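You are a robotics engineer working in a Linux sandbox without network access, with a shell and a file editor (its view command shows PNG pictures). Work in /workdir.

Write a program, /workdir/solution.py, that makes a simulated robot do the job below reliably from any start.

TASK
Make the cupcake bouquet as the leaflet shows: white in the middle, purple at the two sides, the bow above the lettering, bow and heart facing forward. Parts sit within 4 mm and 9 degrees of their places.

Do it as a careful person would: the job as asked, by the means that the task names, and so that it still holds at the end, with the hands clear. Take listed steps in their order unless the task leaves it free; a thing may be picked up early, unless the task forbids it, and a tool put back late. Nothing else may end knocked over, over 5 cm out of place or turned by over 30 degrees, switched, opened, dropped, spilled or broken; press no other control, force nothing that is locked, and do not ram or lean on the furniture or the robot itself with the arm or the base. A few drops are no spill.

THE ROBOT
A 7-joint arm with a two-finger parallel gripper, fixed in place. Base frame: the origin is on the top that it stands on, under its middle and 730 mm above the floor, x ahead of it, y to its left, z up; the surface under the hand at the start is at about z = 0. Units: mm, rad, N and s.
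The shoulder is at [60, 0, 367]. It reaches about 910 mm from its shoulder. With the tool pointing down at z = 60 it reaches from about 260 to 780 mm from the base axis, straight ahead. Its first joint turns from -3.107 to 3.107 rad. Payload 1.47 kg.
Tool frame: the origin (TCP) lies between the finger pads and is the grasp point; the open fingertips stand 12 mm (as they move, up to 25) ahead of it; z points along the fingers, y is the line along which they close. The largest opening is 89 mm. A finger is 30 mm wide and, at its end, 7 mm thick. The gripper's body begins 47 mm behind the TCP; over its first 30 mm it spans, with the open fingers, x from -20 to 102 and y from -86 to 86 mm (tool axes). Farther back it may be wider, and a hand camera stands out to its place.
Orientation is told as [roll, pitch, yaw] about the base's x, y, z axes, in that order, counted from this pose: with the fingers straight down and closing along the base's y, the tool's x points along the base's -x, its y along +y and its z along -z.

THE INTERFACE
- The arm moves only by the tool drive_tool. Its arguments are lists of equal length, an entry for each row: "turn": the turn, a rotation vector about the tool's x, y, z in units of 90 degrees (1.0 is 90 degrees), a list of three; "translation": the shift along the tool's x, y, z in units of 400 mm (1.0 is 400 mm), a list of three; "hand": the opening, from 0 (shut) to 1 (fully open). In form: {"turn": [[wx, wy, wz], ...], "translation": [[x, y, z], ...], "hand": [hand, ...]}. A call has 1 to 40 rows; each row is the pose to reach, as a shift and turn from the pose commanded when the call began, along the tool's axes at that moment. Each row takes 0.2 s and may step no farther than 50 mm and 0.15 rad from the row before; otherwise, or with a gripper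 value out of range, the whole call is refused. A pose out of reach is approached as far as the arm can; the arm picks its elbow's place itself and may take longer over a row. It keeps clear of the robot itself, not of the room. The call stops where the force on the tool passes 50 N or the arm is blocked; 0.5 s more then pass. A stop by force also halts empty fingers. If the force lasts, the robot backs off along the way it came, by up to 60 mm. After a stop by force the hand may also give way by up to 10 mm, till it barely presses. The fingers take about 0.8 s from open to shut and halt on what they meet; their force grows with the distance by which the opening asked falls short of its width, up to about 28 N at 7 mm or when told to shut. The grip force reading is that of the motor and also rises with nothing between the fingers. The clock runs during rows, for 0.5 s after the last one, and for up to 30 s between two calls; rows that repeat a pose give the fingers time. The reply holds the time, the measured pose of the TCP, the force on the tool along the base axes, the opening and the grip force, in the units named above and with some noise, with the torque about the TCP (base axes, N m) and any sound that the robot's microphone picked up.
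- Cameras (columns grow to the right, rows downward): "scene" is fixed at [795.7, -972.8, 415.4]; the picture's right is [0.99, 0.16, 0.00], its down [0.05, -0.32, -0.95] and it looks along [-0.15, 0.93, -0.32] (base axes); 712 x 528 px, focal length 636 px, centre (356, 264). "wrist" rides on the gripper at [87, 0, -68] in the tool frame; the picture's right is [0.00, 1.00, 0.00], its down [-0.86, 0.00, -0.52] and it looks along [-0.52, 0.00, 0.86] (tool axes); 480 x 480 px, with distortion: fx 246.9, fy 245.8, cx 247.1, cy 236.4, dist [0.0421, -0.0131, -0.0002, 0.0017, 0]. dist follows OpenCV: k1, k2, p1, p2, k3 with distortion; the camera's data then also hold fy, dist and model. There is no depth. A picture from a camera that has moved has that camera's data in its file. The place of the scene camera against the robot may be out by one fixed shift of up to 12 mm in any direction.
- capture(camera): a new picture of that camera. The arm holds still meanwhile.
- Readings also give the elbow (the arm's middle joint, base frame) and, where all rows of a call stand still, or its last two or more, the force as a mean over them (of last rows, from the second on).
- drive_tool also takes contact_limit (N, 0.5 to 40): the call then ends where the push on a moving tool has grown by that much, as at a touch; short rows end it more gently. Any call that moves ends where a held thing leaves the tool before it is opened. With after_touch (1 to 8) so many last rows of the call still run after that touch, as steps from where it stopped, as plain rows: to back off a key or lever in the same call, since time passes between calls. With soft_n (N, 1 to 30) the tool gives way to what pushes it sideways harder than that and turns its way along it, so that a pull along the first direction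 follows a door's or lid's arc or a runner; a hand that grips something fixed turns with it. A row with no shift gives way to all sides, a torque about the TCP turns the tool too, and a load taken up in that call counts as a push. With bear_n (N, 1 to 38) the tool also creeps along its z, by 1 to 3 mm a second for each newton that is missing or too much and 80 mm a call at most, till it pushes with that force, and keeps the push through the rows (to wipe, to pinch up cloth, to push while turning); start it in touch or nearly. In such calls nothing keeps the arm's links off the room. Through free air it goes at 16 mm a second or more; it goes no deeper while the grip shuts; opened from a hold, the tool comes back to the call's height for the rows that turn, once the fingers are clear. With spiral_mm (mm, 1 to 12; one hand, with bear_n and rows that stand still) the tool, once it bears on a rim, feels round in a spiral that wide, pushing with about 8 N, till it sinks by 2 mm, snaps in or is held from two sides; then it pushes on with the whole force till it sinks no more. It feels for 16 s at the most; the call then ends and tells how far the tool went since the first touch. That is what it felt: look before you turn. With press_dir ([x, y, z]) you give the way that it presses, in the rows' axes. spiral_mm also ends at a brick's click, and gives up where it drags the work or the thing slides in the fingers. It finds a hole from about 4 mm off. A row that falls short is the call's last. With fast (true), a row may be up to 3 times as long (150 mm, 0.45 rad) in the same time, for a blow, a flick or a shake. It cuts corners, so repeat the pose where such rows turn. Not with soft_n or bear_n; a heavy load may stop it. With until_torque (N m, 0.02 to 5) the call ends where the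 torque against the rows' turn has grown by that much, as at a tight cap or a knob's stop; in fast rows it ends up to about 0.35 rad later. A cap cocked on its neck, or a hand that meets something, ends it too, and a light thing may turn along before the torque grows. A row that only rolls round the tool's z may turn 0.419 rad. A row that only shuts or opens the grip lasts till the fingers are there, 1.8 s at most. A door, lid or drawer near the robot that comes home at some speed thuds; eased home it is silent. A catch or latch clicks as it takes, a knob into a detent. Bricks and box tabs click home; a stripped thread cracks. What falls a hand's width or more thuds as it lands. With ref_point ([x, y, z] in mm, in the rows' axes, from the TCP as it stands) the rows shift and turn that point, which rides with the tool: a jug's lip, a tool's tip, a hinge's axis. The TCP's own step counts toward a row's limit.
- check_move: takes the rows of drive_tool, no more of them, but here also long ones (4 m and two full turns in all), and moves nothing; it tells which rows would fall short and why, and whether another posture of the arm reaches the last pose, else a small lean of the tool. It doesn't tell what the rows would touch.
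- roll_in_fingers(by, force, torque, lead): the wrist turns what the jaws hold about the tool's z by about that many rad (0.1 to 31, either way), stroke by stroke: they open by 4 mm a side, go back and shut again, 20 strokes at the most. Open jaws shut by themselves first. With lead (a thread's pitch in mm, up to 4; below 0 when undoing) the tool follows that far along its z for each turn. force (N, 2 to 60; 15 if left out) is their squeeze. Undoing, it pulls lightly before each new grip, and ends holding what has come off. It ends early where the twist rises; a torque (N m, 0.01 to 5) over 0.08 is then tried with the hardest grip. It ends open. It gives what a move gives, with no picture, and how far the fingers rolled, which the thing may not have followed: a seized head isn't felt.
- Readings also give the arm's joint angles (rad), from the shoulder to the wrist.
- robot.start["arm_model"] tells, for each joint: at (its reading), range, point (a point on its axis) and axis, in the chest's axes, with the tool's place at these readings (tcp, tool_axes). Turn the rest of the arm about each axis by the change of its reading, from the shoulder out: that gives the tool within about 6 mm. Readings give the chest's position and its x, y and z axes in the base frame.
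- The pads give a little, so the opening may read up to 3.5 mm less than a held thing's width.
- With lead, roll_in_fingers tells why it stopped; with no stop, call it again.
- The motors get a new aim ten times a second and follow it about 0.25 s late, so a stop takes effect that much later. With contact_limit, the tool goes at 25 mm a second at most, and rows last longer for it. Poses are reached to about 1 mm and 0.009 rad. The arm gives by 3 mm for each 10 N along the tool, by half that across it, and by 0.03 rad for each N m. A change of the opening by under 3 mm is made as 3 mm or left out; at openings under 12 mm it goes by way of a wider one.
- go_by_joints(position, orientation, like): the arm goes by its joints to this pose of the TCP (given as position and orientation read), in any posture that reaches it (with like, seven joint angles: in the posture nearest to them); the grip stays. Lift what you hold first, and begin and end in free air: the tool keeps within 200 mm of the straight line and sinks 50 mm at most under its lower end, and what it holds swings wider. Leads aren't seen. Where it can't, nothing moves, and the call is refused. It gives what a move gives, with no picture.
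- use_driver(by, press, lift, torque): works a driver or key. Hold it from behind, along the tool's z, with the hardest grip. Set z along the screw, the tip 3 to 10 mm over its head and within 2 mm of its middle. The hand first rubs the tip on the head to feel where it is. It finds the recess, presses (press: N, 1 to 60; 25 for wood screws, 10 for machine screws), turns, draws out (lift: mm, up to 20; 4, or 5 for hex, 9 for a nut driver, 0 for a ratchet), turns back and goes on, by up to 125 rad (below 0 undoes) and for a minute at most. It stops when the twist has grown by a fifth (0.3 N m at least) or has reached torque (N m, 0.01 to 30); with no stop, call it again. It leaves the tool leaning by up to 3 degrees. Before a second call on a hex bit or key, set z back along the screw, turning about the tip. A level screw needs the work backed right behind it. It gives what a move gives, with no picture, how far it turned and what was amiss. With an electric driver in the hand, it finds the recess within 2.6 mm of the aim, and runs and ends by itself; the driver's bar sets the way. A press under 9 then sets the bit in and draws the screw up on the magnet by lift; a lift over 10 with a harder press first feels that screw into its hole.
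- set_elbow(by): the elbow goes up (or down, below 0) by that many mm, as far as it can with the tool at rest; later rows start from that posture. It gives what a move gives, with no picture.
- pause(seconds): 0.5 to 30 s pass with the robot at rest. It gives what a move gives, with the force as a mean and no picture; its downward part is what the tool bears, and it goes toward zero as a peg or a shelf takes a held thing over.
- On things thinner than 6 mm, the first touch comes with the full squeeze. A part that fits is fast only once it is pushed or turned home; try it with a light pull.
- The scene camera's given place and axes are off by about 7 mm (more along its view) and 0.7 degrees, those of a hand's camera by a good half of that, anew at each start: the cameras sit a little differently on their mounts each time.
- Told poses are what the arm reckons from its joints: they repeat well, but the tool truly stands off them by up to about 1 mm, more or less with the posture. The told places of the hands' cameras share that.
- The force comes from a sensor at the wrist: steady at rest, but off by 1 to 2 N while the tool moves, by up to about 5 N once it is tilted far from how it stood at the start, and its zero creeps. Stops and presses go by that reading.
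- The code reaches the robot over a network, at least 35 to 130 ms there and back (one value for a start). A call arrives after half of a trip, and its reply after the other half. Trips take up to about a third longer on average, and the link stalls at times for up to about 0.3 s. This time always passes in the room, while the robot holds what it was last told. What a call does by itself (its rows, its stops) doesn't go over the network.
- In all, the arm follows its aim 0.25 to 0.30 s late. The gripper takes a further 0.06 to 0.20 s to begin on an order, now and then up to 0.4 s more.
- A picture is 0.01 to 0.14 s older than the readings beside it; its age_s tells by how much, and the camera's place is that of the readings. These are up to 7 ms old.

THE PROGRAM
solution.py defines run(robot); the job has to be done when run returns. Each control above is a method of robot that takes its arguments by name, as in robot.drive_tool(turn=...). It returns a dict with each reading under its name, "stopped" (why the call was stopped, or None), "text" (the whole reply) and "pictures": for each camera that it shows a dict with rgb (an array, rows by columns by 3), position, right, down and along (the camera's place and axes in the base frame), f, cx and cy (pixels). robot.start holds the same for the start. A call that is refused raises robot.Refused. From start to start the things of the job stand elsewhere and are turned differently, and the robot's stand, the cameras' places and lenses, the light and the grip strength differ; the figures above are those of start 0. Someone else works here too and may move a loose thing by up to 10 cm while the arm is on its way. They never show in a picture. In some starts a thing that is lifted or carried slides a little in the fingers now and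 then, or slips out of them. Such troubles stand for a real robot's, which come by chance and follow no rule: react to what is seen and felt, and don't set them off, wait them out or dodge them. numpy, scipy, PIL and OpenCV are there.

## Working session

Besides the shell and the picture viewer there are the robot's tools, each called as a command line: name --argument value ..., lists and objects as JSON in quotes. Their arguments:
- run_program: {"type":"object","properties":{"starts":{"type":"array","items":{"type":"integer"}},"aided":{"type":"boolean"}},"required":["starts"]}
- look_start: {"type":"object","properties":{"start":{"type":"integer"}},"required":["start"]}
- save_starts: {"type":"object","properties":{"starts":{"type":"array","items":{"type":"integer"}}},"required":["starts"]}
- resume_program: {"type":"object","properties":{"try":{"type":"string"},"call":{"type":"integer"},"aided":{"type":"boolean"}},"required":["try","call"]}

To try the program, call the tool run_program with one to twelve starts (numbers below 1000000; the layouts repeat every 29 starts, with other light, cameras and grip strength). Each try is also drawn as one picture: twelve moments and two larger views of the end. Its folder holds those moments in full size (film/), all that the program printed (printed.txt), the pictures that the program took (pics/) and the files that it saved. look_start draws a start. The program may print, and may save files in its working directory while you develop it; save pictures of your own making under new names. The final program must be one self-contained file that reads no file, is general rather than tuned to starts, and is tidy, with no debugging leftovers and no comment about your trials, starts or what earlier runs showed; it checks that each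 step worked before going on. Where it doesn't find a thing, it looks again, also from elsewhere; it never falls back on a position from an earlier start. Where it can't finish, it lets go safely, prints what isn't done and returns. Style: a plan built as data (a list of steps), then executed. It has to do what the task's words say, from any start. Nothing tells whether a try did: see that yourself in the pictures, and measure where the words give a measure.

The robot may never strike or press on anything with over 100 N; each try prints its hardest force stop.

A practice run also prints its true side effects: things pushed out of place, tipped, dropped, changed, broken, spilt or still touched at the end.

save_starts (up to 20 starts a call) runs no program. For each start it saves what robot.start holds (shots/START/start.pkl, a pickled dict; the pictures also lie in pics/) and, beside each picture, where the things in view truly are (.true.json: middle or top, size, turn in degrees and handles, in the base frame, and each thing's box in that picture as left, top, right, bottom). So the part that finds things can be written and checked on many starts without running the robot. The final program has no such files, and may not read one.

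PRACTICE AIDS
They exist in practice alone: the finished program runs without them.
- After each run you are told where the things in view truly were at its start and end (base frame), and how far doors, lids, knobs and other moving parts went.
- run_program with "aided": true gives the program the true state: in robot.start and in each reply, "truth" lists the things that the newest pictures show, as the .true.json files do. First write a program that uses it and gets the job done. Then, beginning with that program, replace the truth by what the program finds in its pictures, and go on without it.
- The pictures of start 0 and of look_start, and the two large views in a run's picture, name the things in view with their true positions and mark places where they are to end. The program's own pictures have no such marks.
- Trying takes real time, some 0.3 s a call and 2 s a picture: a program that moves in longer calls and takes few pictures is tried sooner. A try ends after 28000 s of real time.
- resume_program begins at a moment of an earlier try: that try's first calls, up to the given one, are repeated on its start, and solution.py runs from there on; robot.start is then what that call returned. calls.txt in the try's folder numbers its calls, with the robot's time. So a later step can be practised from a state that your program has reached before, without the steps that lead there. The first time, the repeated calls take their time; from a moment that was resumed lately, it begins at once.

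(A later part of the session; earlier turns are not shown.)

View /workdir/v/m0.png

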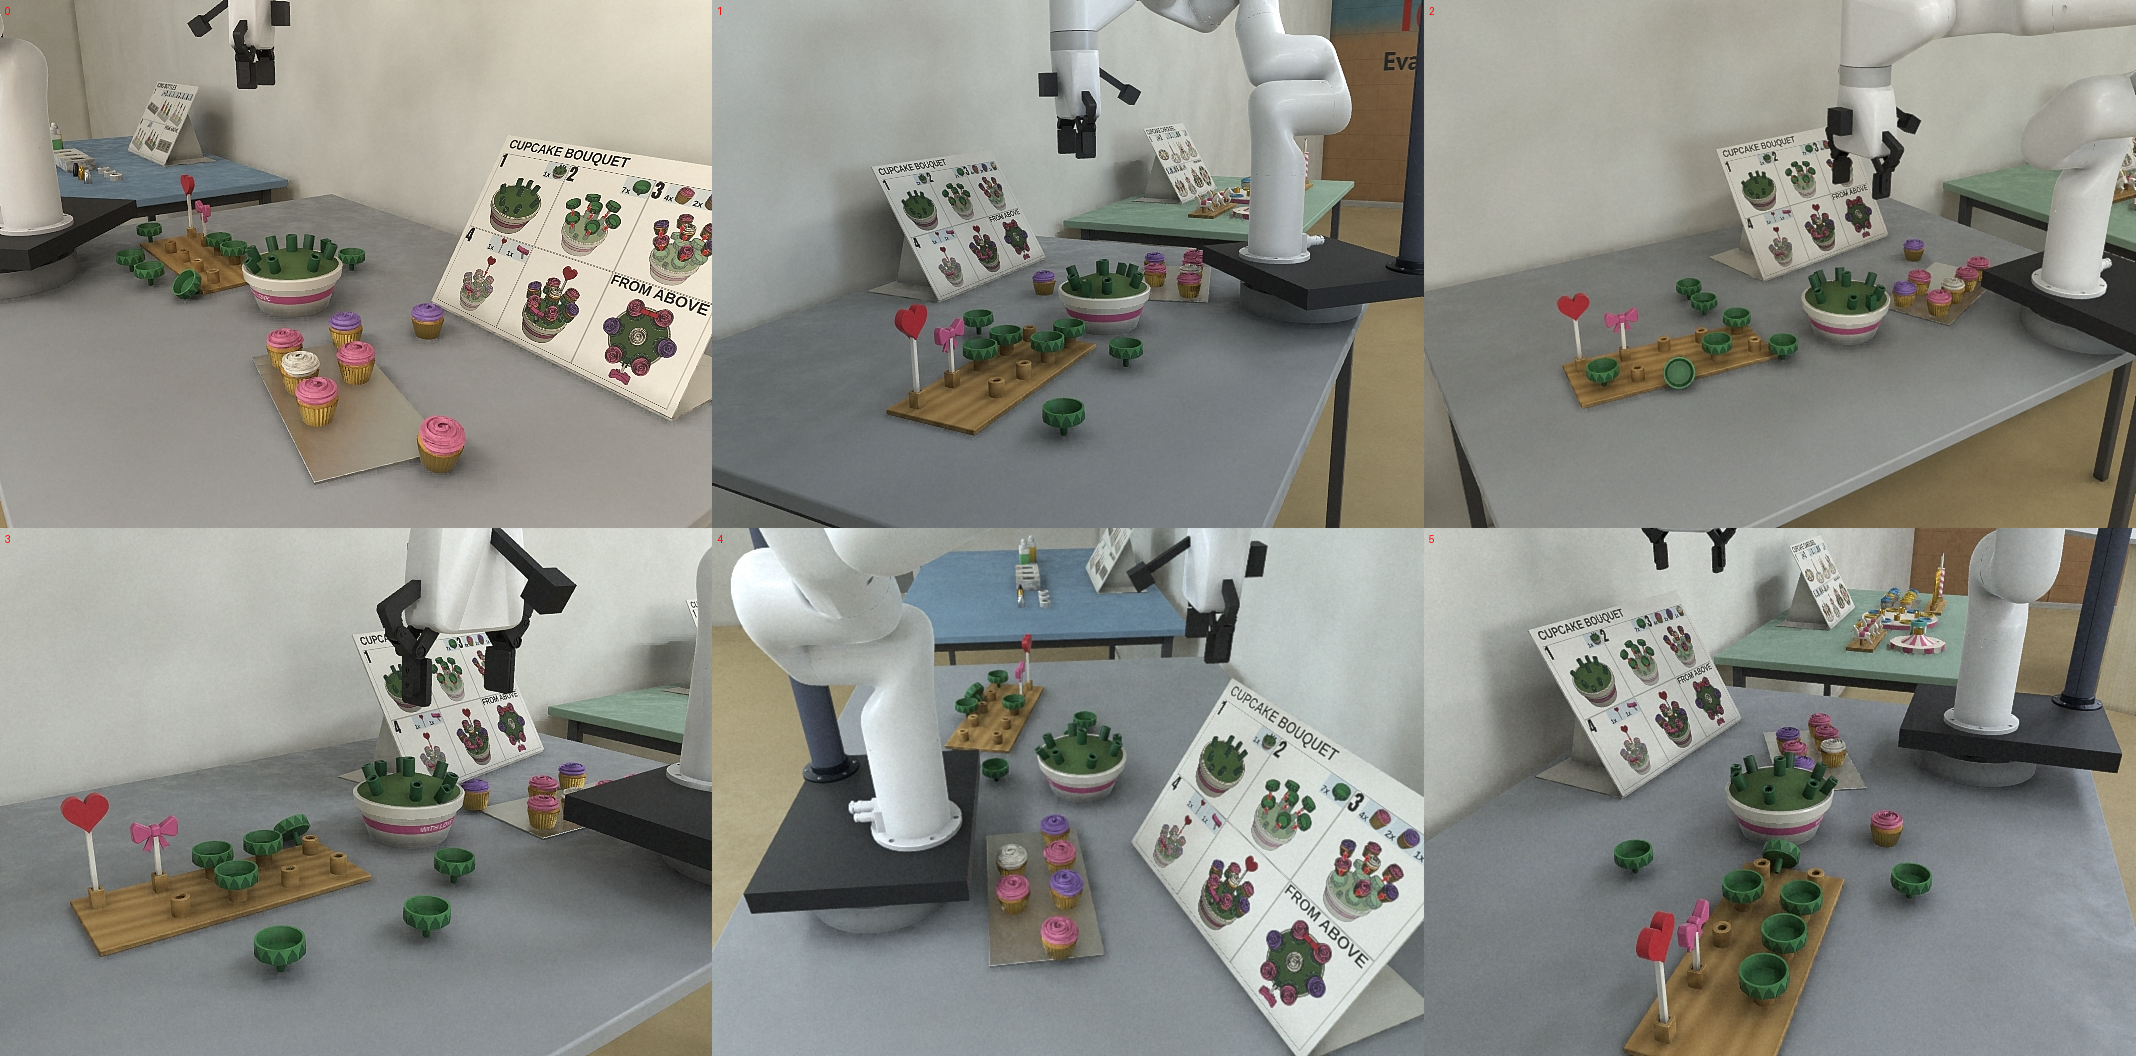

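View /workdir/v/m1.png

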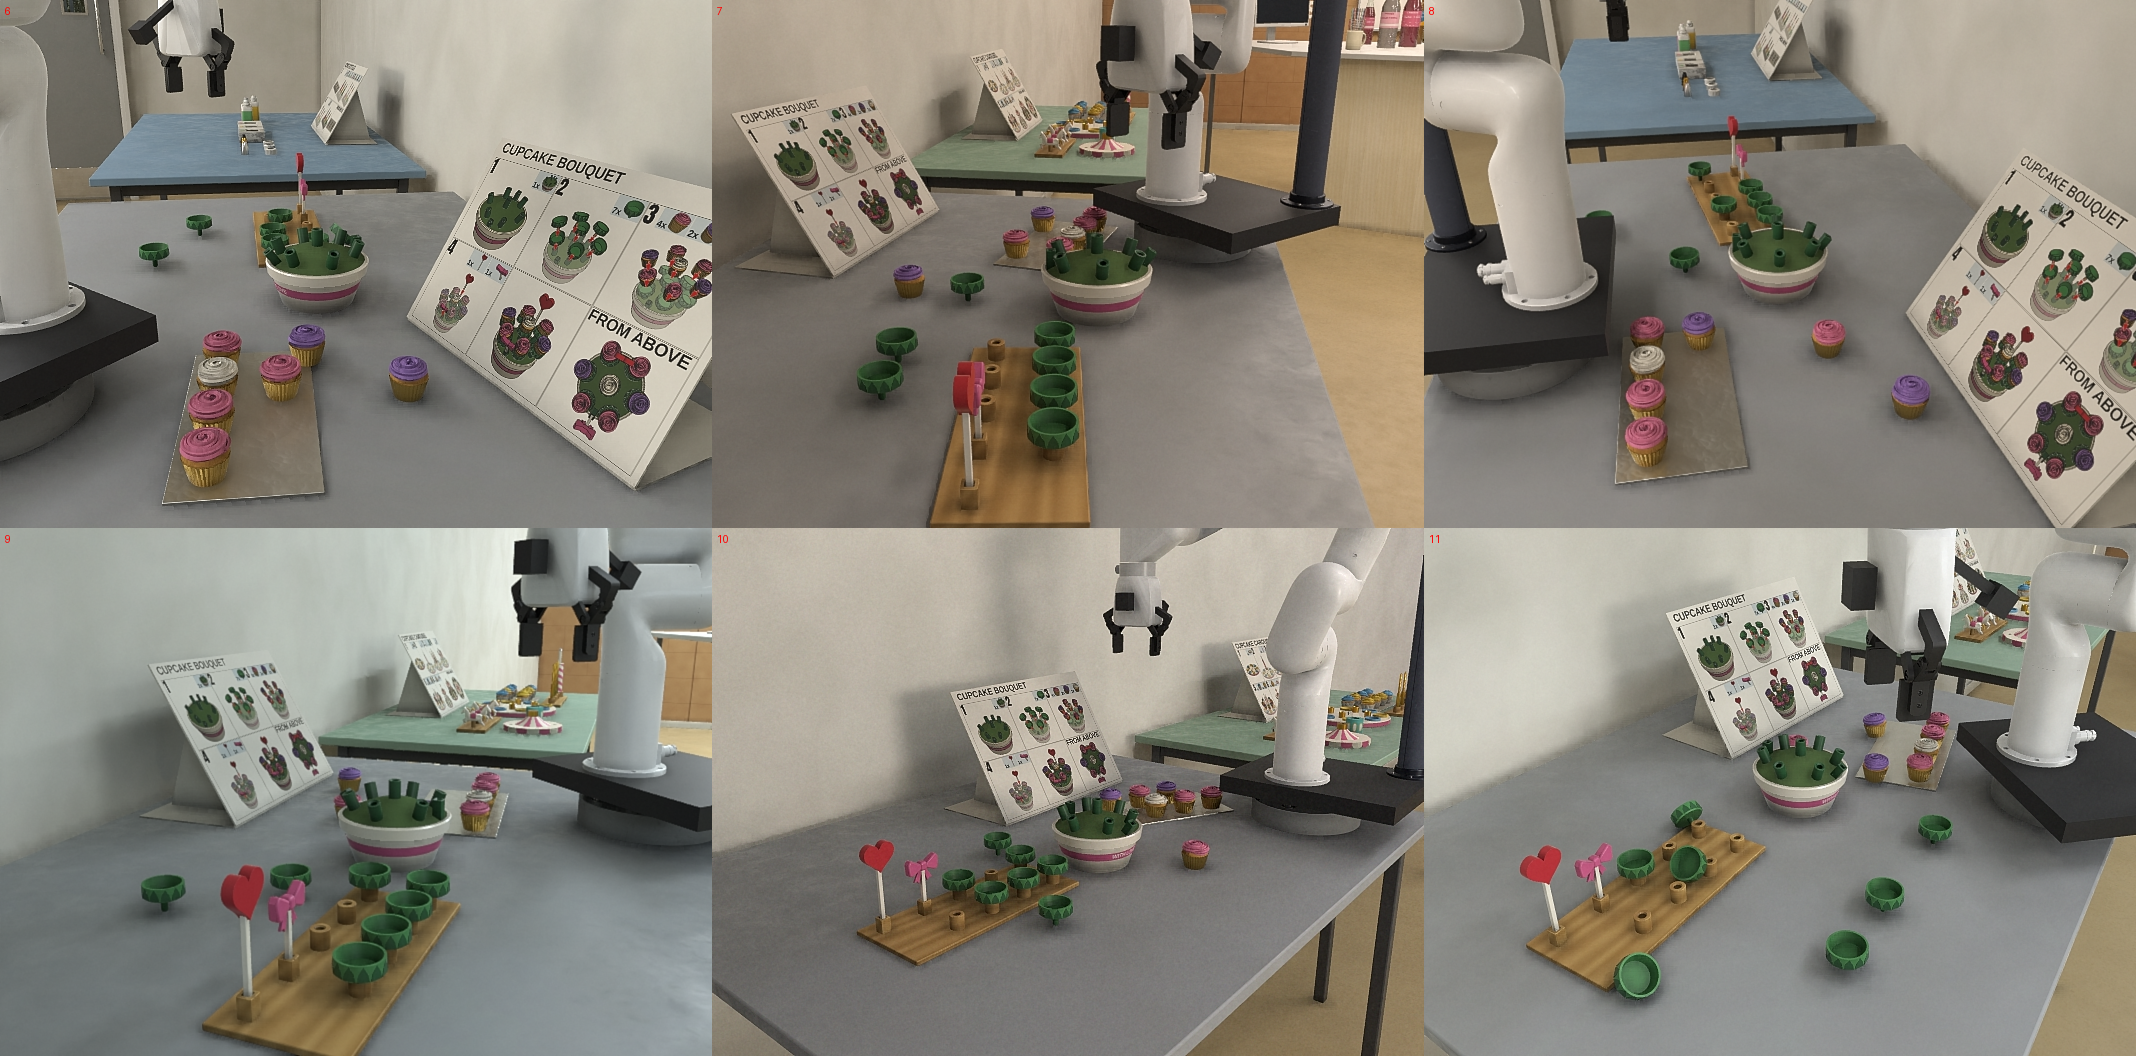

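View /workdir/v/m2.png

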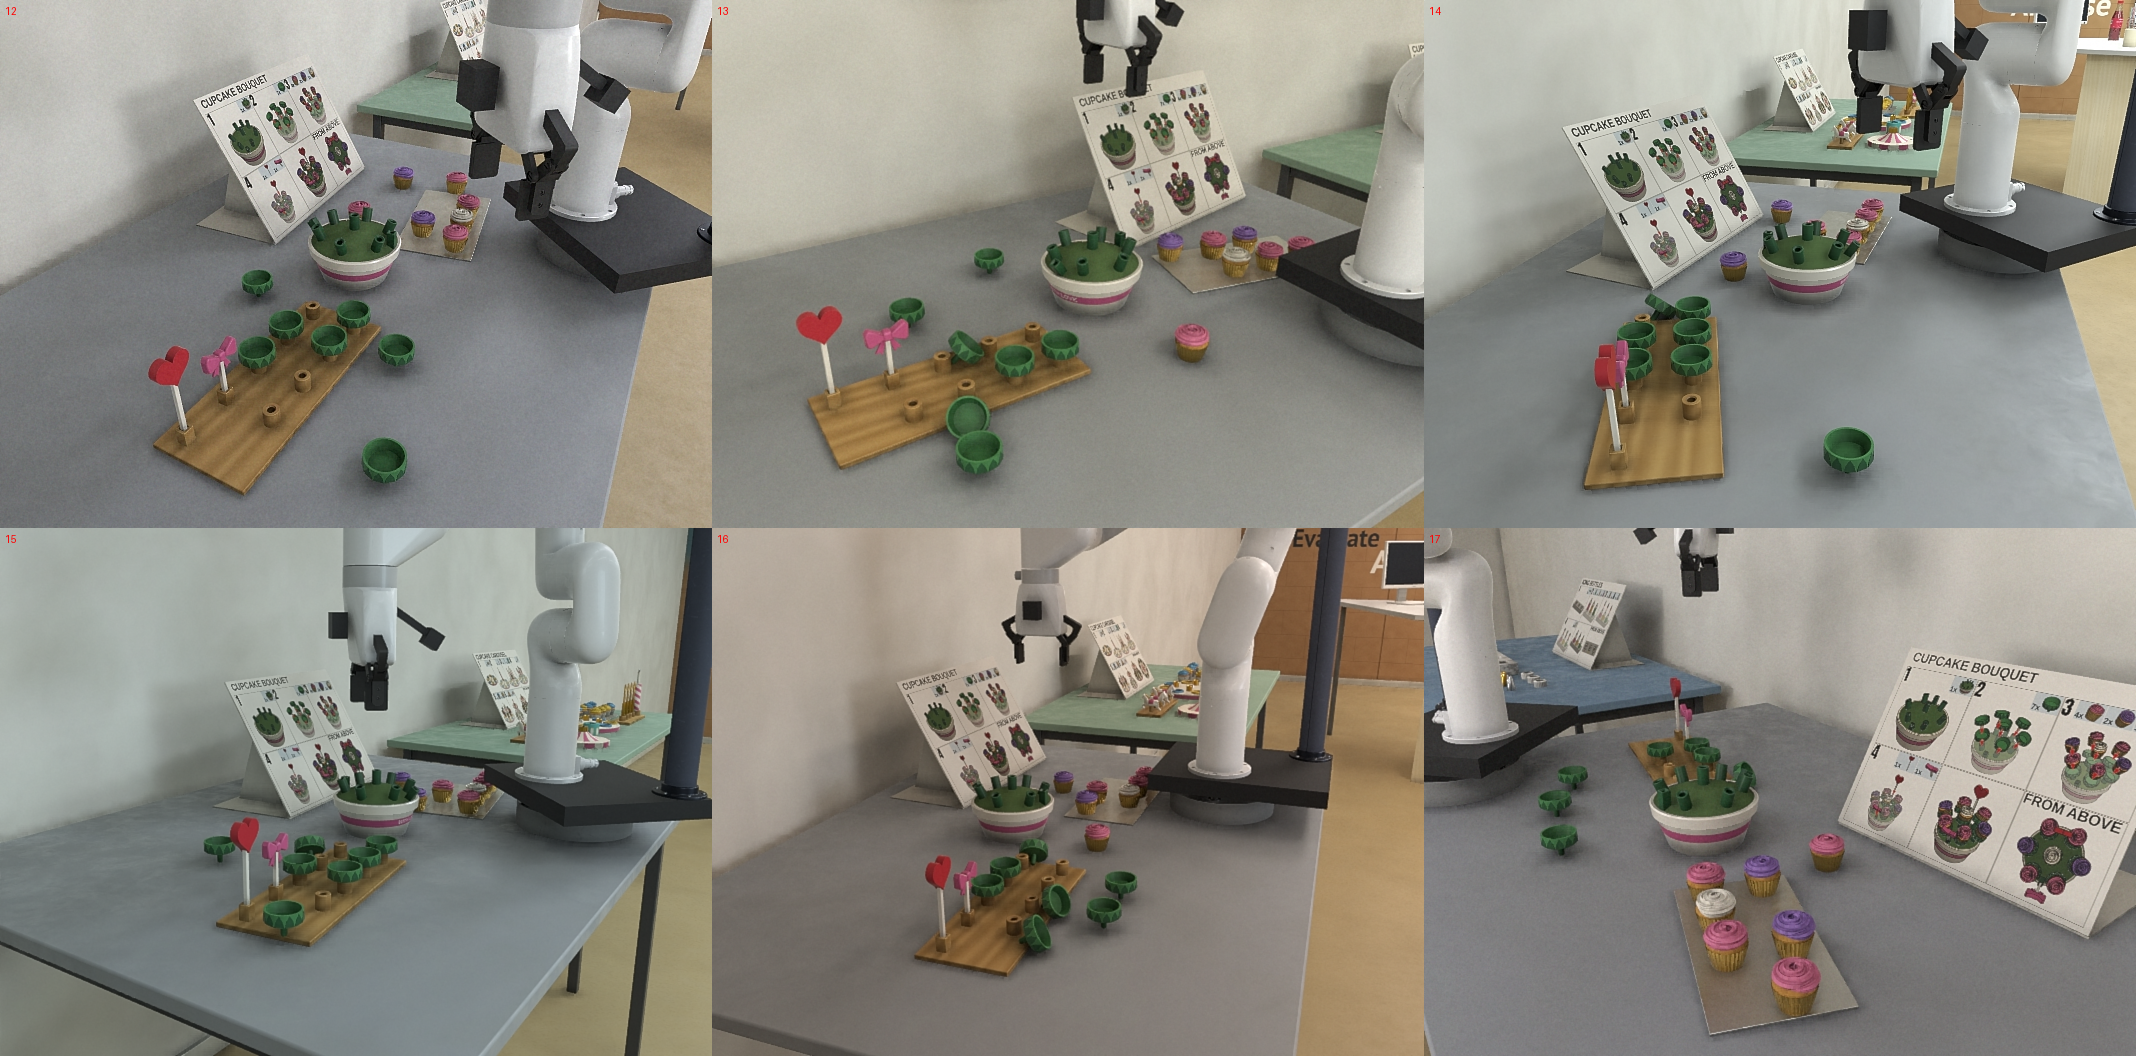

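View /workdir/v/m3.png

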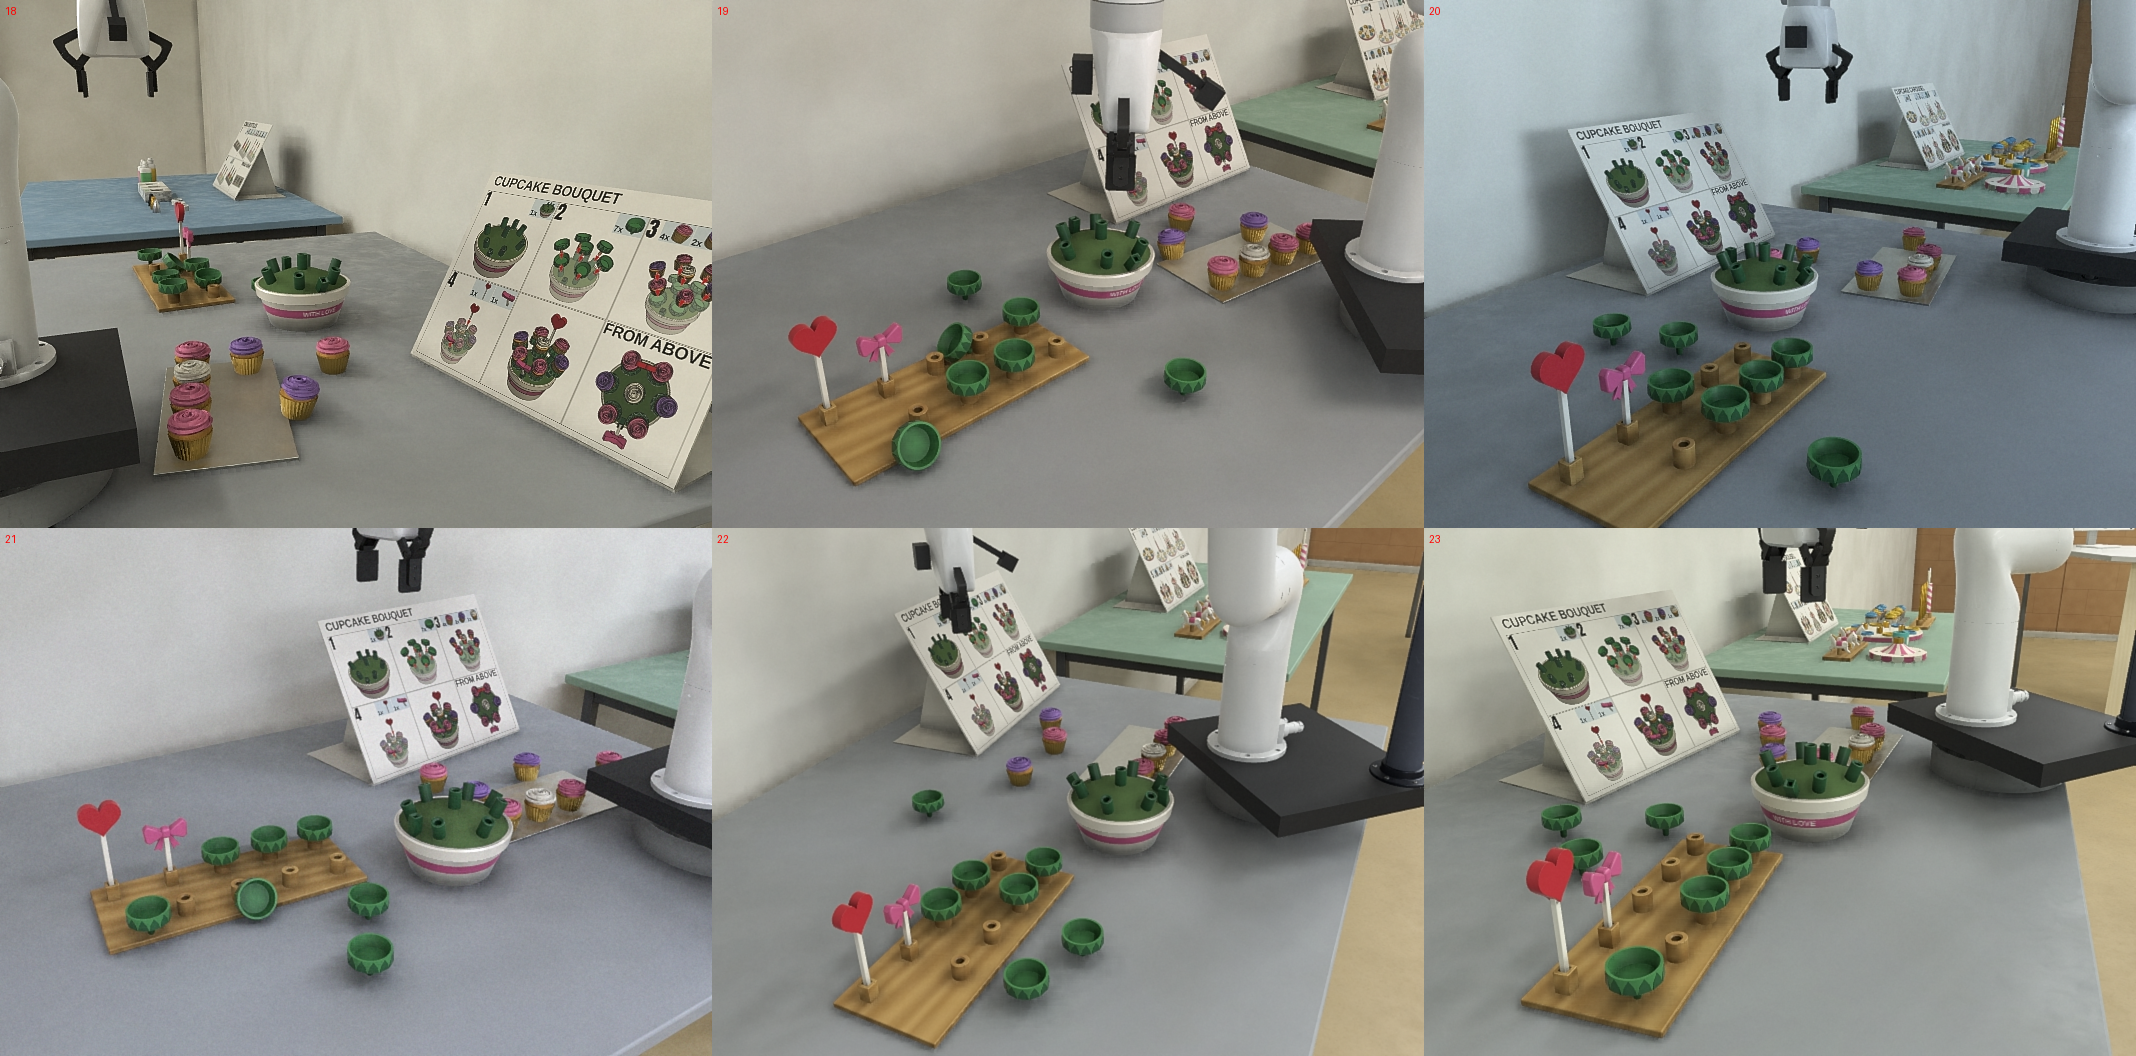

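```bash
cd /workdir; mkdir -p dev; cat > dev/base0.py <<'E'
import numpy as np, pickle, time, math
from scipy.spatial.transform import Rotation as Rot
DOWN=np.diag([-1.,1.,-1.])
def unit(v):
    v=np.asarray(v,float); return v/np.linalg.norm(v)
def frame(z,xh):
    z=unit(z); x=np.asarray(xh,float); x=unit(x-z*(x@z)); return np.c_[x,np.cross(z,x),z]
class Arm:
    def __init__(s,robot):
        s.r=robot; s.take(robot.start); s.hand=1.0; s.shots=[]
    def take(s,d):
        s.last=d; s.p=np.array(d['position'],float); s.R=Rot.from_euler('xyz',d['orientation']).as_matrix()@DOWN
        return d
    def rows(s,p,R,step=45,ang=0.14):
        dp=s.R.T@(np.asarray(p,float)-s.p); w=Rot.from_matrix(s.R.T@R).as_rotvec()
        n=max(1,math.ceil(np.linalg.norm(dp)/step),math.ceil(np.linalg.norm(w)/ang))
        return dict(turn=[(w*(i+1)/n/(np.pi/2)).tolist() for i in range(n)],translation=[(dp*(i+1)/n/400).tolist() for i in range(n)],hand=[s.hand]*n)
    def go(s,p,R=None,step=45,**k):
        R=s.R if R is None else R
        d=s.take(s.r.drive_tool(**s.rows(p,R,step),**k))
        print('go',np.round(p,1),'err',np.round(s.p-p,1),round(np.linalg.norm(Rot.from_matrix(s.R.T@R).as_rotvec()),3),d['stopped'],d['time_s'],d['force'],d['joint angles'])
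        return d
    def grip(s,mm,n=1):
        s.hand=mm/89
        d=s.take(s.r.drive_tool(turn=[[0,0,0]]*n,translation=[[0,0,0]]*n,hand=[s.hand]*n))
        print('grip',mm,d['opening'],d['grip_force'],d['force'],d['time_s'])
        return d
    def shot(s,tag,cam='wrist'):
        d=s.r.capture(camera=cam)
        s.shots.append(dict(tag=tag,pic=d['pictures'][cam],rest={k:v for k,v in d.items() if k!='pictures'}))
        return d
    def save(s):
        pickle.dump(s.shots,open('shots.pkl','wb'))
CAM=np.array([87,0,-68.]); LOOK=np.array([-.5169,0,.856])
def view(target,dist,look,xh):
    "pose with camera at dist from target looking along look; tool x toward xh"
    look=unit(look); up=unit(np.asarray(xh,float)-look*(np.asarray(xh,float)@look))
    W=np.c_[up,np.cross(look,up),look]; u=np.array([.856,0,.5169]); T=np.c_[u,np.cross(LOOK,u),LOOK]
    R=Rot.from_matrix(W@T.T).as_matrix()
    return np.asarray(target)-look*dist-R@CAM,R
E
cat > dev/e1.py <<'E'
def run(robot):
    import os,sys
    print(os.getcwd(),os.listdir('.'),os.cpu_count())
    a=Arm(robot)
    print(robot.start['truth'])
    pot=[t for t in robot.start['truth'] if t['name']=='bouquet pot'][0]
    c=np.array(pot['centre']);c[2]=100
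    t=time.time()
    d=a.go(a.p+[0,0,5]); print(d['text'],list(d.keys()),list(d['pictures'].keys()),time.time()-t)
    t=time.time()
    d=a.shot('x'); print(d['text'],list(d.keys()),list(d['pictures'].keys()),time.time()-t)
    t=time.time()
    d=robot.check_move(**a.rows([950,0,60],DOWN)); print(d,time.time()-t)
    d=robot.check_move(**a.rows([0,-186,30],DOWN)); print(d)
    d=robot.check_move(**a.rows([400,-186,30],DOWN)); print(d)
    for look,xh,dist in [([0,0,-1],[-1,0,0],150),([0.5,0,-1],[-1,0,0],170),([0,0.5,-1],[0,-1,0],170),([0,0,-1],[0,-1,0],150),([0,-0.5,-1],[0,1,0],170),([0,0,-1],[0,1,0],150),([-.3,0,-1],[-1,0,0],170),([1,0,-1],[-1,0,0],190),([0.67,0.74,-0.8],[-.67,-.74,0],190)]:
        p,R=view(c,dist,look,xh)
        a.go(a.p+[0,0,60]); a.go(p+[0,0,60],R); a.go(p,R); a.shot('pot')
    a.go(a.p+[0,0,100])
    a.save()
E
cat dev/base0.py dev/e1.py > solution.py; python3 - <<'E'
exec(open('/workdir/dev/base0.py').read())
c=np.array([533,-34,100.])
for look,xh,dist in [([0,0,-1],[-1,0,0],150),([0.5,0,-1],[-1,0,0],170),([0,0.5,-1],[0,-1,0],170),([-.3,0,-1],[-1,0,0],170),([1,0,-1],[-1,0,0],190),([0.67,0.74,-0.8],[-.67,-.74,0],190)]:
    p,R=view(c,dist,look,xh); print(p,R[:,2])
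E
```

```text
[572.32434135 -34.         146.81765569] [-0.51692026  0.         -0.85603355]
[538.29099613 -34.         177.34990817] [-0.07951769  0.         -0.99683345]
[533.         -28.70900387 177.34990817] [ 9.02056208e-17 -7.95176940e-02 -9.96833455e-01]
[589.86579987 -34.         152.6999406 ] [-0.74109924  0.         -0.67139549]
[499.41715537 -34.         189.1958615 ] [ 2.39789308e-01  1.11022302e-16 -9.70824952e-01]
[504.03554508 -65.990592   184.97865341] [ 0.2313741   0.25554751 -0.93870203]
```

run_program --starts '[0]' --aided true

```text
start 0: the program ran to its end; ended at 40 s after 42 calls; force stops 0; side effects: none; picture: runs/003_start0/film.png
truly, at the start (base frame, mm): bouquet pot middle [533.0, -34.0, 59.0], turned -42.0 degrees; green stem cup middle [156.0, 225.0, 27.0], turned -65.0 degrees; green stem cup middle [195.0, 69.0, 19.0], turned 160.0 degrees; green stem cup middle [329.0, 173.0, 29.0], turned -45.0 degrees; green stem cup middle [264.0, 7.0, 19.0], turned 113.0 degrees; green stem cup middle [355.0, -27.0, 15.0], turned 151.0 degrees; green stem cup middle [601.0, 147.0, 19.0], turned 73.0 degrees; green stem cup middle [378.0, 124.0, 29.0], turned -45.0 degrees; white rose cupcake middle [616.0, -304.0, 28.0], turned -149.0 degrees; purple rose cupcake middle [760.0, -113.0, 24.0], turned 64.0 degrees; pink rose cupcake middle [580.0, -243.0, 28.0], turned -55.0 degrees; pink rose cupcake middle [792.0, -420.0, 26.0], turned -169.0 degrees; purple rose cupcake middle [650.0, -174.0, 28.0], turned 1.0 degrees; pink rose cupcake middle [652.0, -364.0, 28.0], turned 86.0 degrees; pink rose cupcake middle [680.0, -266.0, 28.0], turned 133.0 degrees; pink bow pick middle [279.0, 223.0, 55.0], turned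 -45.0 degrees
truly, at the end (base frame, mm): bouquet pot middle [533.0, -34.0, 59.0], turned -42.0 degrees; green stem cup middle [156.0, 225.0, 27.0], turned -65.0 degrees; green stem cup middle [195.0, 69.0, 19.0], turned 160.0 degrees; green stem cup middle [329.0, 173.0, 29.0], turned -45.0 degrees; green stem cup middle [264.0, 7.0, 19.0], turned 113.0 degrees; green stem cup middle [355.0, -27.0, 15.0], turned 151.0 degrees; green stem cup middle [601.0, 147.0, 19.0], turned 73.0 degrees; green stem cup middle [378.0, 124.0, 29.0], turned -45.0 degrees; white rose cupcake middle [616.0, -304.0, 28.0], turned -149.0 degrees; purple rose cupcake middle [760.0, -113.0, 24.0], turned 64.0 degrees; pink rose cupcake middle [580.0, -243.0, 28.0], turned -55.0 degrees; pink rose cupcake middle [792.0, -420.0, 26.0], turned -169.0 degrees; purple rose cupcake middle [650.0, -174.0, 28.0], turned 1.0 degrees; pink rose cupcake middle [652.0, -364.0, 28.0], turned 86.0 degrees; pink rose cupcake middle [680.0, -266.0, 28.0], turned 133.0 degrees; pink bow pick middle [279.0, 223.0, 55.0], turned -45.0 degrees
.494, 2.016, -3.06]
go [536.  -30.9 297.7] err [0.  0.  0.5] 0.002 None 13.9 [-0.2, 0.1, -0.3] [2.032, -1.559, -1.108, 1.878, -1.398, 2.082, -3.058]
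go [533.    5.3 206.8] err [  3.3 -35.8  87.8] 0.934 None 14.7 [0.0, -0.2, -0.2] [2.108, -1.682, -1.018, 1.873, -1.504, 2.22, -3.06]
go [533.    5.3 146.8] err [  2.3 -36.1 146.1] 0.926 None 15.5 [0.1, -0.1, -0.1] [2.131, -1.719, -0.991, 1.871, -1.534, 2.262, -3.065]
go [535.3 -30.8 352.9] err [-0.4  1.  -0.7] 0.002 None 16.6 [-0.1, -0.1, -0.3] [2.194, -1.602, -0.908, 1.752, -1.456, 2.323, -3.06]
go [533.  -39.3 237.3] err [ 0.4 -0.9 -0.5] 0.01 None 20.6 [0.2, -0.2, 0.4] [1.859, -1.682, -1.216, 2.032, -1.459, 1.887, -0.808]
go [533.  -39.3 177.3] err [-0.1  0.1  0.7] 0.004 None 21.6 [0.1, 0.1, -0.1] [1.798, -1.702, -1.368, 2.084, -1.525, 1.756, -0.831]
go [532.9 -39.2 238. ] err [0.2 0.2 0.1] 0.001 None 22.8 [0.1, 0.0, 0.0] [1.836, -1.627, -1.248, 2.035, -1.415, 1.826, -0.817]
go [533.  -73.3 206.8] err [ 0.2  0.2 -0.3] 0.01 None 24.2 [-0.2, 0.1, 0.3] [1.627, -1.735, -1.382, 1.937, -1.162, 1.581, -1.119]
go [533.  -73.3 146.8] err [-0.3  0.6  0.5] 0.007 None 25.2 [0.0, -0.1, 0.5] [1.585, -1.684, -1.566, 1.965, -1.166, 1.403, -1.194]
go [532.7 -72.7 207.3] err [ 0.2 -0.6 -0.6] 0.004 None 26.3 [0.0, 0.0, 0.4] [1.595, -1.607, -1.463, 1.957, -1.065, 1.459, -1.159]
go [589.9 -34.  212.7] err [-9.7 -6.3 -0.1] 0.259 None 29.2 [-0.6, -0.3, 0.5] [2.854, -1.438, -1.754, 0.33, -1.079, 2.396, -2.71]
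go [589.9 -34.  152.7] err [-9.2 -5.9 55.9] 0.243 None 30.1 [-0.5, -0.2, 0.8] [2.845, -1.44, -1.766, 0.356, -1.073, 2.386, -2.716]
go [580.7 -39.9 268.6] err [ -2.4   0.7 -30.2] 0.007 None 31.7 [-0.5, -0.4, 0.6] [2.838, -1.386, -1.792, 0.367, -1.018, 2.414, -2.695]
go [499.4 -34.  249.2] err [-0.7  1.2 -1. ] 0.003 None 34.1 [0.2, 0.0, -0.2] [1.574, -1.497, -1.271, 2.384, -1.485, 1.56, -2.304]
go [499.4 -34.  189.2] err [-0.  -1.1 -0.6] 0.003 None 35.1 [0.1, -0.2, -0.5] [1.55, -1.545, -1.431, 2.426, -1.63, 1.484, -2.297]
go [499.4 -35.1 248.6] err [-0.7  1.   1.2] 0.003 None 36.2 [0.0, 0.0, -0.4] [1.571, -1.496, -1.267, 2.382, -1.482, 1.559, -2.309]
go [504. -66. 245.] err [-0.5  8.5  0.8] 0.225 None 38.0 [0.1, 0.1, -0.3] [1.557, -1.892, -1.192, 2.34, -1.569, 1.738, -3.06]
go [504. -66. 185.] err [-0.5  8.2 60.8] 0.227 None 38.8 [0.2, 0.0, -0.2] [1.557, -1.888, -1.192, 2.339, -1.567, 1.74, -3.058]
go [503.5 -57.8 345.8] err [-0.2  0.4  0.3] 0.002 None 40.3 [0.0, -0.2, -0.3] [1.611, -1.616, -1.019, 2.196, -1.293, 1.719, -3.033]
```

```bash
cd /workdir; ls -R runs/003_start0 | head -60; cut -c1-1500 runs/003_start0/printed.txt | head -60; head -20 runs/003_start0/calls.txt | cut -c1-300
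```

```text
runs/003_start0:
calls.txt
film
film.png
pics
printed.txt
shots.pkl
solution.py

runs/003_start0/film:
00_0s.png
01_5s.png
02_5s.png
03_12s.png
04_21s.png
05_21s.png
06_26s.png
07_26s.png
08_32s.png
09_38s.png
10_38s.png
11_40s.png

runs/003_start0/pics:
000_scene.json
000_scene.png
000_wrist.json
000_wrist.png
002_wrist.json
002_wrist.png
010_wrist.json
010_wrist.png
014_wrist.json
014_wrist.png
019_wrist.json
019_wrist.png
023_wrist.json
023_wrist.png
028_wrist.json
028_wrist.png
032_wrist.json
032_wrist.png
037_wrist.json
037_wrist.png
042_wrist.json
042_wrist.png
047_wrist.json
047_wrist.png
/workdir/runs/003_start0 ['.link', 'solution.py', 'printed.txt', 'pics'] 2
[{'name': 'bouquet pot', 'centre': [533.0, -34.0, 59.0], 'size': [162.0, 168.0, 118.0], 'yaw': -42.0, 'tilt': 0, 'foot_top_z': [0.0, 118.0]}, {'name': 'green stem cup', 'centre': [156.0, 225.0, 27.0], 'size': [50.0, 50.0, 37.0], 'yaw': -65.0, 'tilt': 0, 'foot_top_z': [8.0, 45.0]}, {'name': 'green stem cup', 'centre': [195.0, 69.0, 19.0], 'size': [50.0, 50.0, 37.0], 'yaw': 160.0, 'tilt': 0, 'foot_top_z': [0.0, 37.0]}, {'name': 'green stem cup', 'centre': [329.0, 173.0, 29.0], 'size': [50.0, 50.0, 37.0], 'yaw': -45.0, 'tilt': 0, 'foot_top_z': [10.0, 47.0]}, {'name': 'green stem cup', 'centre': [264.0, 7.0, 19.0], 'size': [50.0, 50.0, 37.0], 'yaw': 113.0, 'tilt': 0, 'foot_top_z': [0.0, 37.0]}, {'name': 'green stem cup', 'centre': [355.0, -27.0, 15.0], 'size': [50.0, 50.0, 37.0], 'yaw': 151.0, 'tilt': 45, 'foot_top_z': [-19.0, 49.0]}, {'name': 'green stem cup', 'centre': [601.0, 147.0, 19.0], 'size': [50.0, 50.0, 37.0], 'yaw': 73.0, 'tilt': 0, 'foot_top_z': [0.0, 37.0]}, {'name': 'green stem cup', 'centre': [378.0, 124.0, 29.0], 'size': [50.0, 50.0, 37.0], 'yaw': -45.0, 'tilt': 0, 'foot_top_z': [10.0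, 47.0]}, {'name': 'white rose cupcake', 'centre': [616.0, -304.0, 28.0], 'size': [50.0, 50.0, 48.0], 'yaw': -149.0, 'tilt': 0, 'foot_top_z': [4.0, 52.0]}, {'name': 'purple rose cupcake', 'centre': [760.0, -113.0, 24.0], 'size': [50.0, 50.0, 48.0], 'yaw': 64.0, 'tilt': 0, 'foot_top_z': [0.0, 48.0]}, {'name': 'pink rose cupcake', 'centre': [580.0, -243.0, 28.0], 'size': [50.0, 50.0, 48
go [458.1  66.2 356.2] err [-0.1 -0.1 -0.2] 0.0 None 0.8 [0.3, -0.1, 0.0] [1.592, -0.752, -1.117, 2.161, -0.67, 1.412, -2.405]
time_s: 0.8
position: [458.0, 66.1, 356.0]
orientation: [0.0, 0.0, -0.002]
force: [0.3, -0.1, 0.0]
moment: [0.01, 0.04, 0.0]
opening: 88.7
grip_force: 0.1
joint angles: [1.592, -0.752, -1.117, 2.161, -0.67, 1.412, -2.405]
elbow: [111.1, -182.1, 597.0]
joints allow a turn about the tool's z of: [5.934, -1.047]
chest position: [-0.1, 0.1, 367.0]
chest axes: [[1.0, 0.0, 0.0], [0.0, 1.0, 0.0], [0.0, 0.0, 1.0]] ['stopped', 'text', 'time_s', 'position', 'orientation', 'force', 'moment', 'opening', 'grip_force', 'joint angles', 'elbow', "joints allow a turn about the tool's z of", 'chest position', 'chest axes', 'truth', 'pictures'] [] 0.3351449966430664
taken ['stopped', 'text', 'taken', 'truth', 'pictures'] ['wrist'] 0.8386507034301758
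{'stopped': None, 'text': 'would fall short: row 9, 10, 11, 12, 13 (row 9: joint 1 at its end (1 is at the shoulder); short by 19.0 mm and 0.0 rad; no clear posture reaches the last pose from here)', 'would fall short': 'row 9, 10, 11, 12, 13 (row 9: joint 1 at its end (1 is at the shoulder); short by 19.0 mm and 0.0 rad; no clear posture reaches the last pose from here)', 'truth': [{'name': 'bouquet pot', 'centre': [533.0, -34.0, 59.0], 'size': [162.0, 168.0, 118.0], 'yaw': -42.0, 'tilt': 0, 'foot_top_z': [0.0, 118.0]}, {'name': 'green stem cup', 'centre': [156.0, 225.0, 27.0], 'size': [50.0, 50.0, 37.0], 'yaw': -65.0, 'tilt': 0, 'foot_top_z': [8.0, 45.0]}, {'name': 'green stem cup', 'centre': [195.0, 69.0, 19.0], 'size': [50.0, 50.0, 37.0], 'yaw': 160.0, 'tilt': 0, 'foot_top_z': [0.0, 37.0]}, {'name': 'green stem cup', 'centre': [329.0, 173.0, 29.0], 'size': [50.0, 50.0, 37.0], 'yaw': -45.0, 'tilt': 0, 'foot_top_z': [10.0, 47.0]}, {'name': 'green stem cup', 'centre': [264.0, 7.0, 19.0], 'size': [50.0, 50.0, 37.0], 'yaw': 113.0, 'tilt': 0, 'foot_top_z': [0.0, 37.0]}, {'name': 'green stem cup', 'centre': [355.0, -27.0, 15.0], 'size': [50.0, 50.0, 37.0], 'yaw': 151.0, 'tilt': 45, 'foot_top_z': [-19.0, 49.0]}, {'name': 'green stem cup', 'centre': [601.0, 147.0, 19.0], 'size': [50.0, 50.0, 37.0], 'yaw': 73.0, 'tilt': 0, 'foot_top_z': [0.0, 37.0]}, {'name': 'green stem cup', 'centre': [378.0, 124.0, 29.0], 'size': [50.0, 50.0, 37.0], 'yaw': -45.0, 'tilt': 0, 'foot_top_z': [10.0, 
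{'stopped': None, 'text': 'would fall short: row 9, 10, 11, 12, 13, 14 (row 9: joint 2, 4 at its end (1 is at the shoulder); short by 45.0 mm and 0.0 rad; no clear posture reaches the last pose from here; it does with the tool turned by [0.524, 0.0, 0.0] rad about the base axes)', 'would fall short': 'row 9, 10, 11, 12, 13, 14 (row 9: joint 2, 4 at its end (1 is at the shoulder); short by 45.0 mm and 0.0 rad; no clear posture reaches the last pose from here; it does with the tool turned by [0.524, 0.0, 0.0] rad about the base axes)', 'truth': [{'name': 'bouquet pot', 'centre': [533.0, -34.0, 59.0], 'size': [162.0, 168.0, 118.0], 'yaw': -42.0, 'tilt': 0, 'foot_top_z': [0.0, 118.0]}, {'name': 'green stem cup', 'centre': [156.0, 225.0, 27.0], 'size': [50.0, 50.0, 37.0], 'yaw': -65.0, 'tilt': 0, 'foot_top_z': [8.0, 45.0]}, {'name': 'green stem cup', 'centre': [195.0, 69.0, 19.0], 'size': [50.0, 50.0, 37.0], 'yaw': 160.0, 'tilt': 0, 'foot_top_z': [0.0, 37.0]}, {'name': 'green stem cup', 'centre': [329.0, 173.0, 29.0], 'size': [50.0, 50.0, 37.0], 'yaw': -45.0, 'tilt': 0, 'foot_top_z': [10.0, 47.0]}, {'name': 'green stem cup', 'centre': [264.0, 7.0, 19.0], 'size': [50.0, 50.0, 37.0], 'yaw': 113.0, 'tilt': 0, 'foot_top_z': [0.0, 37.0]}, {'name': 'green stem cup', 'centre': [355.0, -27.0, 15.0], 'size': [50.0, 50.0, 37.0], 'yaw': 151.0, 'tilt': 45, 'foot_top_z': [-19.0, 49.0]}, {'name': 'green stem cup', 'centre': [601.0, 147.0, 19.0], 'size': [50.0, 50.0, 37.0], 'yaw': 73.0, 'tilt': 
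{'stopped': None, 'text': 'every row is in reach', 'every row is in reach': '', 'truth': [{'name': 'bouquet pot', 'centre': [533.0, -34.0, 59.0], 'size': [162.0, 168.0, 118.0], 'yaw': -42.0, 'tilt': 0, 'foot_top_z': [0.0, 118.0]}, {'name': 'green stem cup', 'centre': [156.0, 225.0, 27.0], 'size': [50.0, 50.0, 37.0], 'yaw': -65.0, 'tilt': 0, 'foot_top_z': [8.0, 45.0]}, {'name': 'green stem cup', 'centre': [195.0, 69.0, 19.0], 'size': [50.0, 50.0, 37.0], 'yaw': 160.0, 'tilt': 0, 'foot_top_z': [0.0, 37.0]}, {'name': 'green stem cup', 'centre': [329.0, 173.0, 29.0], 'size': [50.0, 50.0, 37.0], 'yaw': -45.0, 'tilt': 0, 'foot_top_z': [10.0, 47.0]}, {'name': 'green stem cup', 'centre': [264.0, 7.0, 19.0], 'size': [50.0, 50.0, 37.0], 'yaw': 113.0, 'tilt': 0, 'foot_top_z': [0.0, 37.0]}, {'name': 'green stem cup', 'centre': [355.0, -27.0, 15.0], 'size': [50.0, 50.0, 37.0], 'yaw': 151.0, 'tilt': 45, 'foot_top_z': [-19.0, 49.0]}, {'name': 'green stem cup', 'centre': [601.0, 147.0, 19.0], 'size': [50.0, 50.0, 37.0], 'yaw': 73.0, 'tilt': 0, 'foot_top_z': [0.0, 37.0]}, {'name': 'green stem cup', 'centre': [378.0, 124.0, 29.0], 'size': [50.0, 50.0, 37.0], 'yaw': -45.0, 'tilt': 0, 'foot_top_z': [10.0, 47.0]}, {'name': 'white rose cupcake', 'centre': [616.0, -304.0, 28.0], 'size': [50.0, 50.0, 48.0], 'yaw': -149.0, 'tilt': 0, 'foot_top_z': [4.0, 52.0]}, {'name': 'purple rose cupcake', 'centre': [760.0, -113.0, 24.0], 'size': [50.0, 50.0, 48.0], 'yaw': 64.0, 'tilt': 0, 'foot_top_z': [0.0, 48.0]
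go [458.   66.1 416. ] err [0.1 0.1 0.3] 0.002 None 2.2 [0.1, 0.1, -0.3] [1.592, -0.716, -1.035, 2.012, -0.6, 1.55, -2.44]
go [572.3 -34.  206.8] err [-0.2 -0.1 -0.6] 0.005 None 4.2 [-0.6, -0.3, 0.6] [2.456, -1.07, -2.033, 1.264, -0.733, 1.847, -2.758]
go [572.3 -34.  146.8] err [-0.   0.4  0.2] 0.009 None 5.2 [-0.3, -0.2, 0.5] [2.459, -1.157, -2.068, 1.297, -0.796, 1.759, -2.733]
go [572.3 -33.6 207. ] err [-0.2 -0.7 -0.4] 0.004 None 6.3 [-0.5, -0.2, 0.0] [2.456, -1.068, -2.033, 1.265, -0.735, 1.848, -2.747]
go [538.3 -34.  237.3] err [-0.5 -0.2  0.6] 0.009 None 7.9 [0.1, -0.1, 0.1] [1.857, -0.789, -1.688, 2.002, -0.826, 1.26, -2.634]
go [538.3 -34.  177.3] err [ 0.2  0.7 -0. ] 0.009 None 8.9 [0.0, 0.0, 0.2] [1.927, -0.864, -1.822, 2.037, -0.923, 1.159, -2.583]
go [538.5 -33.3 237.3] err [-1.1 -0.9 -0.3] 0.005 None 10.1 [0.2, -0.3, -0.1] [1.855, -0.803, -1.686, 1.998, -0.826, 1.265, -2.625]
go [533.  -28.7 237.3] err [ 2.9 -2.   0.5] 0.84 None 12.0 [-0.1, 0.2, 0.0] [1.981, -1.656, -1.204, 1.969, -1.494, 2.014, -3.063]
go [533.  -28.7 177.3] err [ 3.  -2.2 60.4] 0.841 None 12.8 [0.0, 0.0, 0.0] [1.984, -1.651, -1.206, 1.967, -1.494, 2.016, -3.06]
go [536.  -30.9 297.7] err [0.  0.  0.5] 0.002 None 13.9 [-0.2, 0.1, -0.3] [2.032, -1.559, -1.108, 1.878, -1.398, 2.082, -3.058]
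go [533.    5.3 206.8] err [  3.3 -35.8  87.8] 0.934 None 14.7 [0.0, -0.2, -0.2] [2.108, -1.682, -1.018, 1.873, -1.504, 2.22, -3.06]
go [533.    5.3 146.8] err [  2.3 -36.1 146.1] 0.926 None 15.5 [0.1, -0.1, -0.1] [2.131, -1.719, -0.991, 1.871, -1.534, 2.262, -3.065]
go [535.3 -30.8 352.9] err [-0.4  1.  -0.7] 0.002 None 16.6 [-0.1, -0.1, -0.3] [2.194, -1.602, -0.908, 1.752, -1.456, 2.323, -3.06]
go [533.  -39.3 237.3] err [ 0.4 -0.9 -0.5] 0.01 None 20.6 [0.2, -0.2, 0.4] [1.859, -1.682, -1.216, 2.032, -1.459, 1.887, -0.808]
go [533.  -39.3 177.3] err [-0.1  0.1  0.7] 0.004 None 21.6 [0.1, 0.1, -0.1] [1.798, -1.702, -1.368, 2.084, -1.525, 1.756, -0.831]
go [532.9 -39.2 238. ] err [0.2 0.2 0.1] 0.001 None 22.8 [0.1, 0.0, 0.0] [1.836, -1.627, -1.248, 2.035, -1.415, 1.826, -0.817]
go [533.  -73.3 206.8] err [ 0.2  0.2 -0.3] 0.01 None 24.2 [-0.2, 0.1, 0.3] [1.627, -1.735, -1.382, 1.937, -1.162, 1.581, -1.119]
go [533.  -73.3 146.8] err [-0.3  0.6  0.5] 0.007 None 25.2 [0.0, -0.1, 0.5] [1.585, -1.684, -1.566, 1.965, -1.166, 1.403, -1.194]
go [532.7 -72.7 207.3] err [ 0.2 -0.6 -0.6] 0.004 None 26.3 [0.0, 0.0, 0.4] [1.595, -1.607, -1.463, 1.957, -1.065, 1.459, -1.159]
go [589.9 -34.  212.7] err [-9.7 -6.3 -0.1] 0.259 None 29.2 [-0.6, -0.3, 0.5] [2.854, -1.438, -1.754, 0.33, -1.079, 2.396, -2.71]
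go [589.9 -34.  152.7] err [-9.2 -5.9 55.9] 0.243 None 30.1 [-0.5, -0.2, 0.8] [2.845, -1.44, -1.766, 0.356, -1.073, 2.386, -2.716]
go [580.7 -39.9 268.6] err [ -2.4   0.7 -30.2] 0.007 None 31.7 [-0.5, -0.4, 0.6] [2.838, -1.386, -1.792, 0.367, -1.018, 2.414, -2.695]
go [499.4 -34.  249.2] err [-0.7  1.2 -1. ] 0.003 None 34.1 [0.2, 0.0, -0.2] [1.574, -1.497, -1.271, 2.384, -1.485, 1.56, -2.304]
go [499.4 -34.  189.2] err [-0.  -1.1 -0.6] 0.003 None 35.1 [0.1, -0.2, -0.5] [1.55, -1.545, -1.431, 2.426, -1.63, 1.484, -2.297]
go [499.4 -35.1 248.6] err [-0.7  1.   1.2] 0.003 None 36.2 [0.0, 0.0, -0.4] [1.571, -1.496, -1.267, 2.382, -1.482, 1.559, -2.309]
go [504. -66. 245.] err [-0.5  8.5  0.8] 0.225 None 38.0 [0.1, 0.1, -0.3] [1.557, -1.892, -1.192, 2.34, -1.569, 1.738, -3.06]
go [504. -66. 185.] err [-0.5  8.2 60.8] 0.227 None 38.8 [0.2, 0.0, -0.2] [1.557, -1.888, -1.192, 2.339, -1.567, 1.74, -3.058]
go [503.5 -57.8 345.8] err [-0.2  0.4  0.3] 0.002 None 40.3 [0.0, -0.2, -0.3] [1.611, -1.616, -1.019, 2.196, -1.293, 1.719, -3.033]
1 0.8 s drive_tool
2 0.9 s capture
3 1.0 s check_move
4 1.1 s check_move
5 1.2 s check_move
6 2.2 s drive_tool
7 4.2 s drive_tool
8 5.2 s drive_tool
9 5.3 s capture
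10 6.3 s drive_tool
11 7.9 s drive_tool
12 8.9 s drive_tool
13 9.0 s capture
14 10.1 s drive_tool
15 12.0 s drive_tool
16 12.8 s drive_tool
17 12.9 s capture
18 13.9 s drive_tool
19 14.7 s drive_tool
20 15.5 s drive_tool
```

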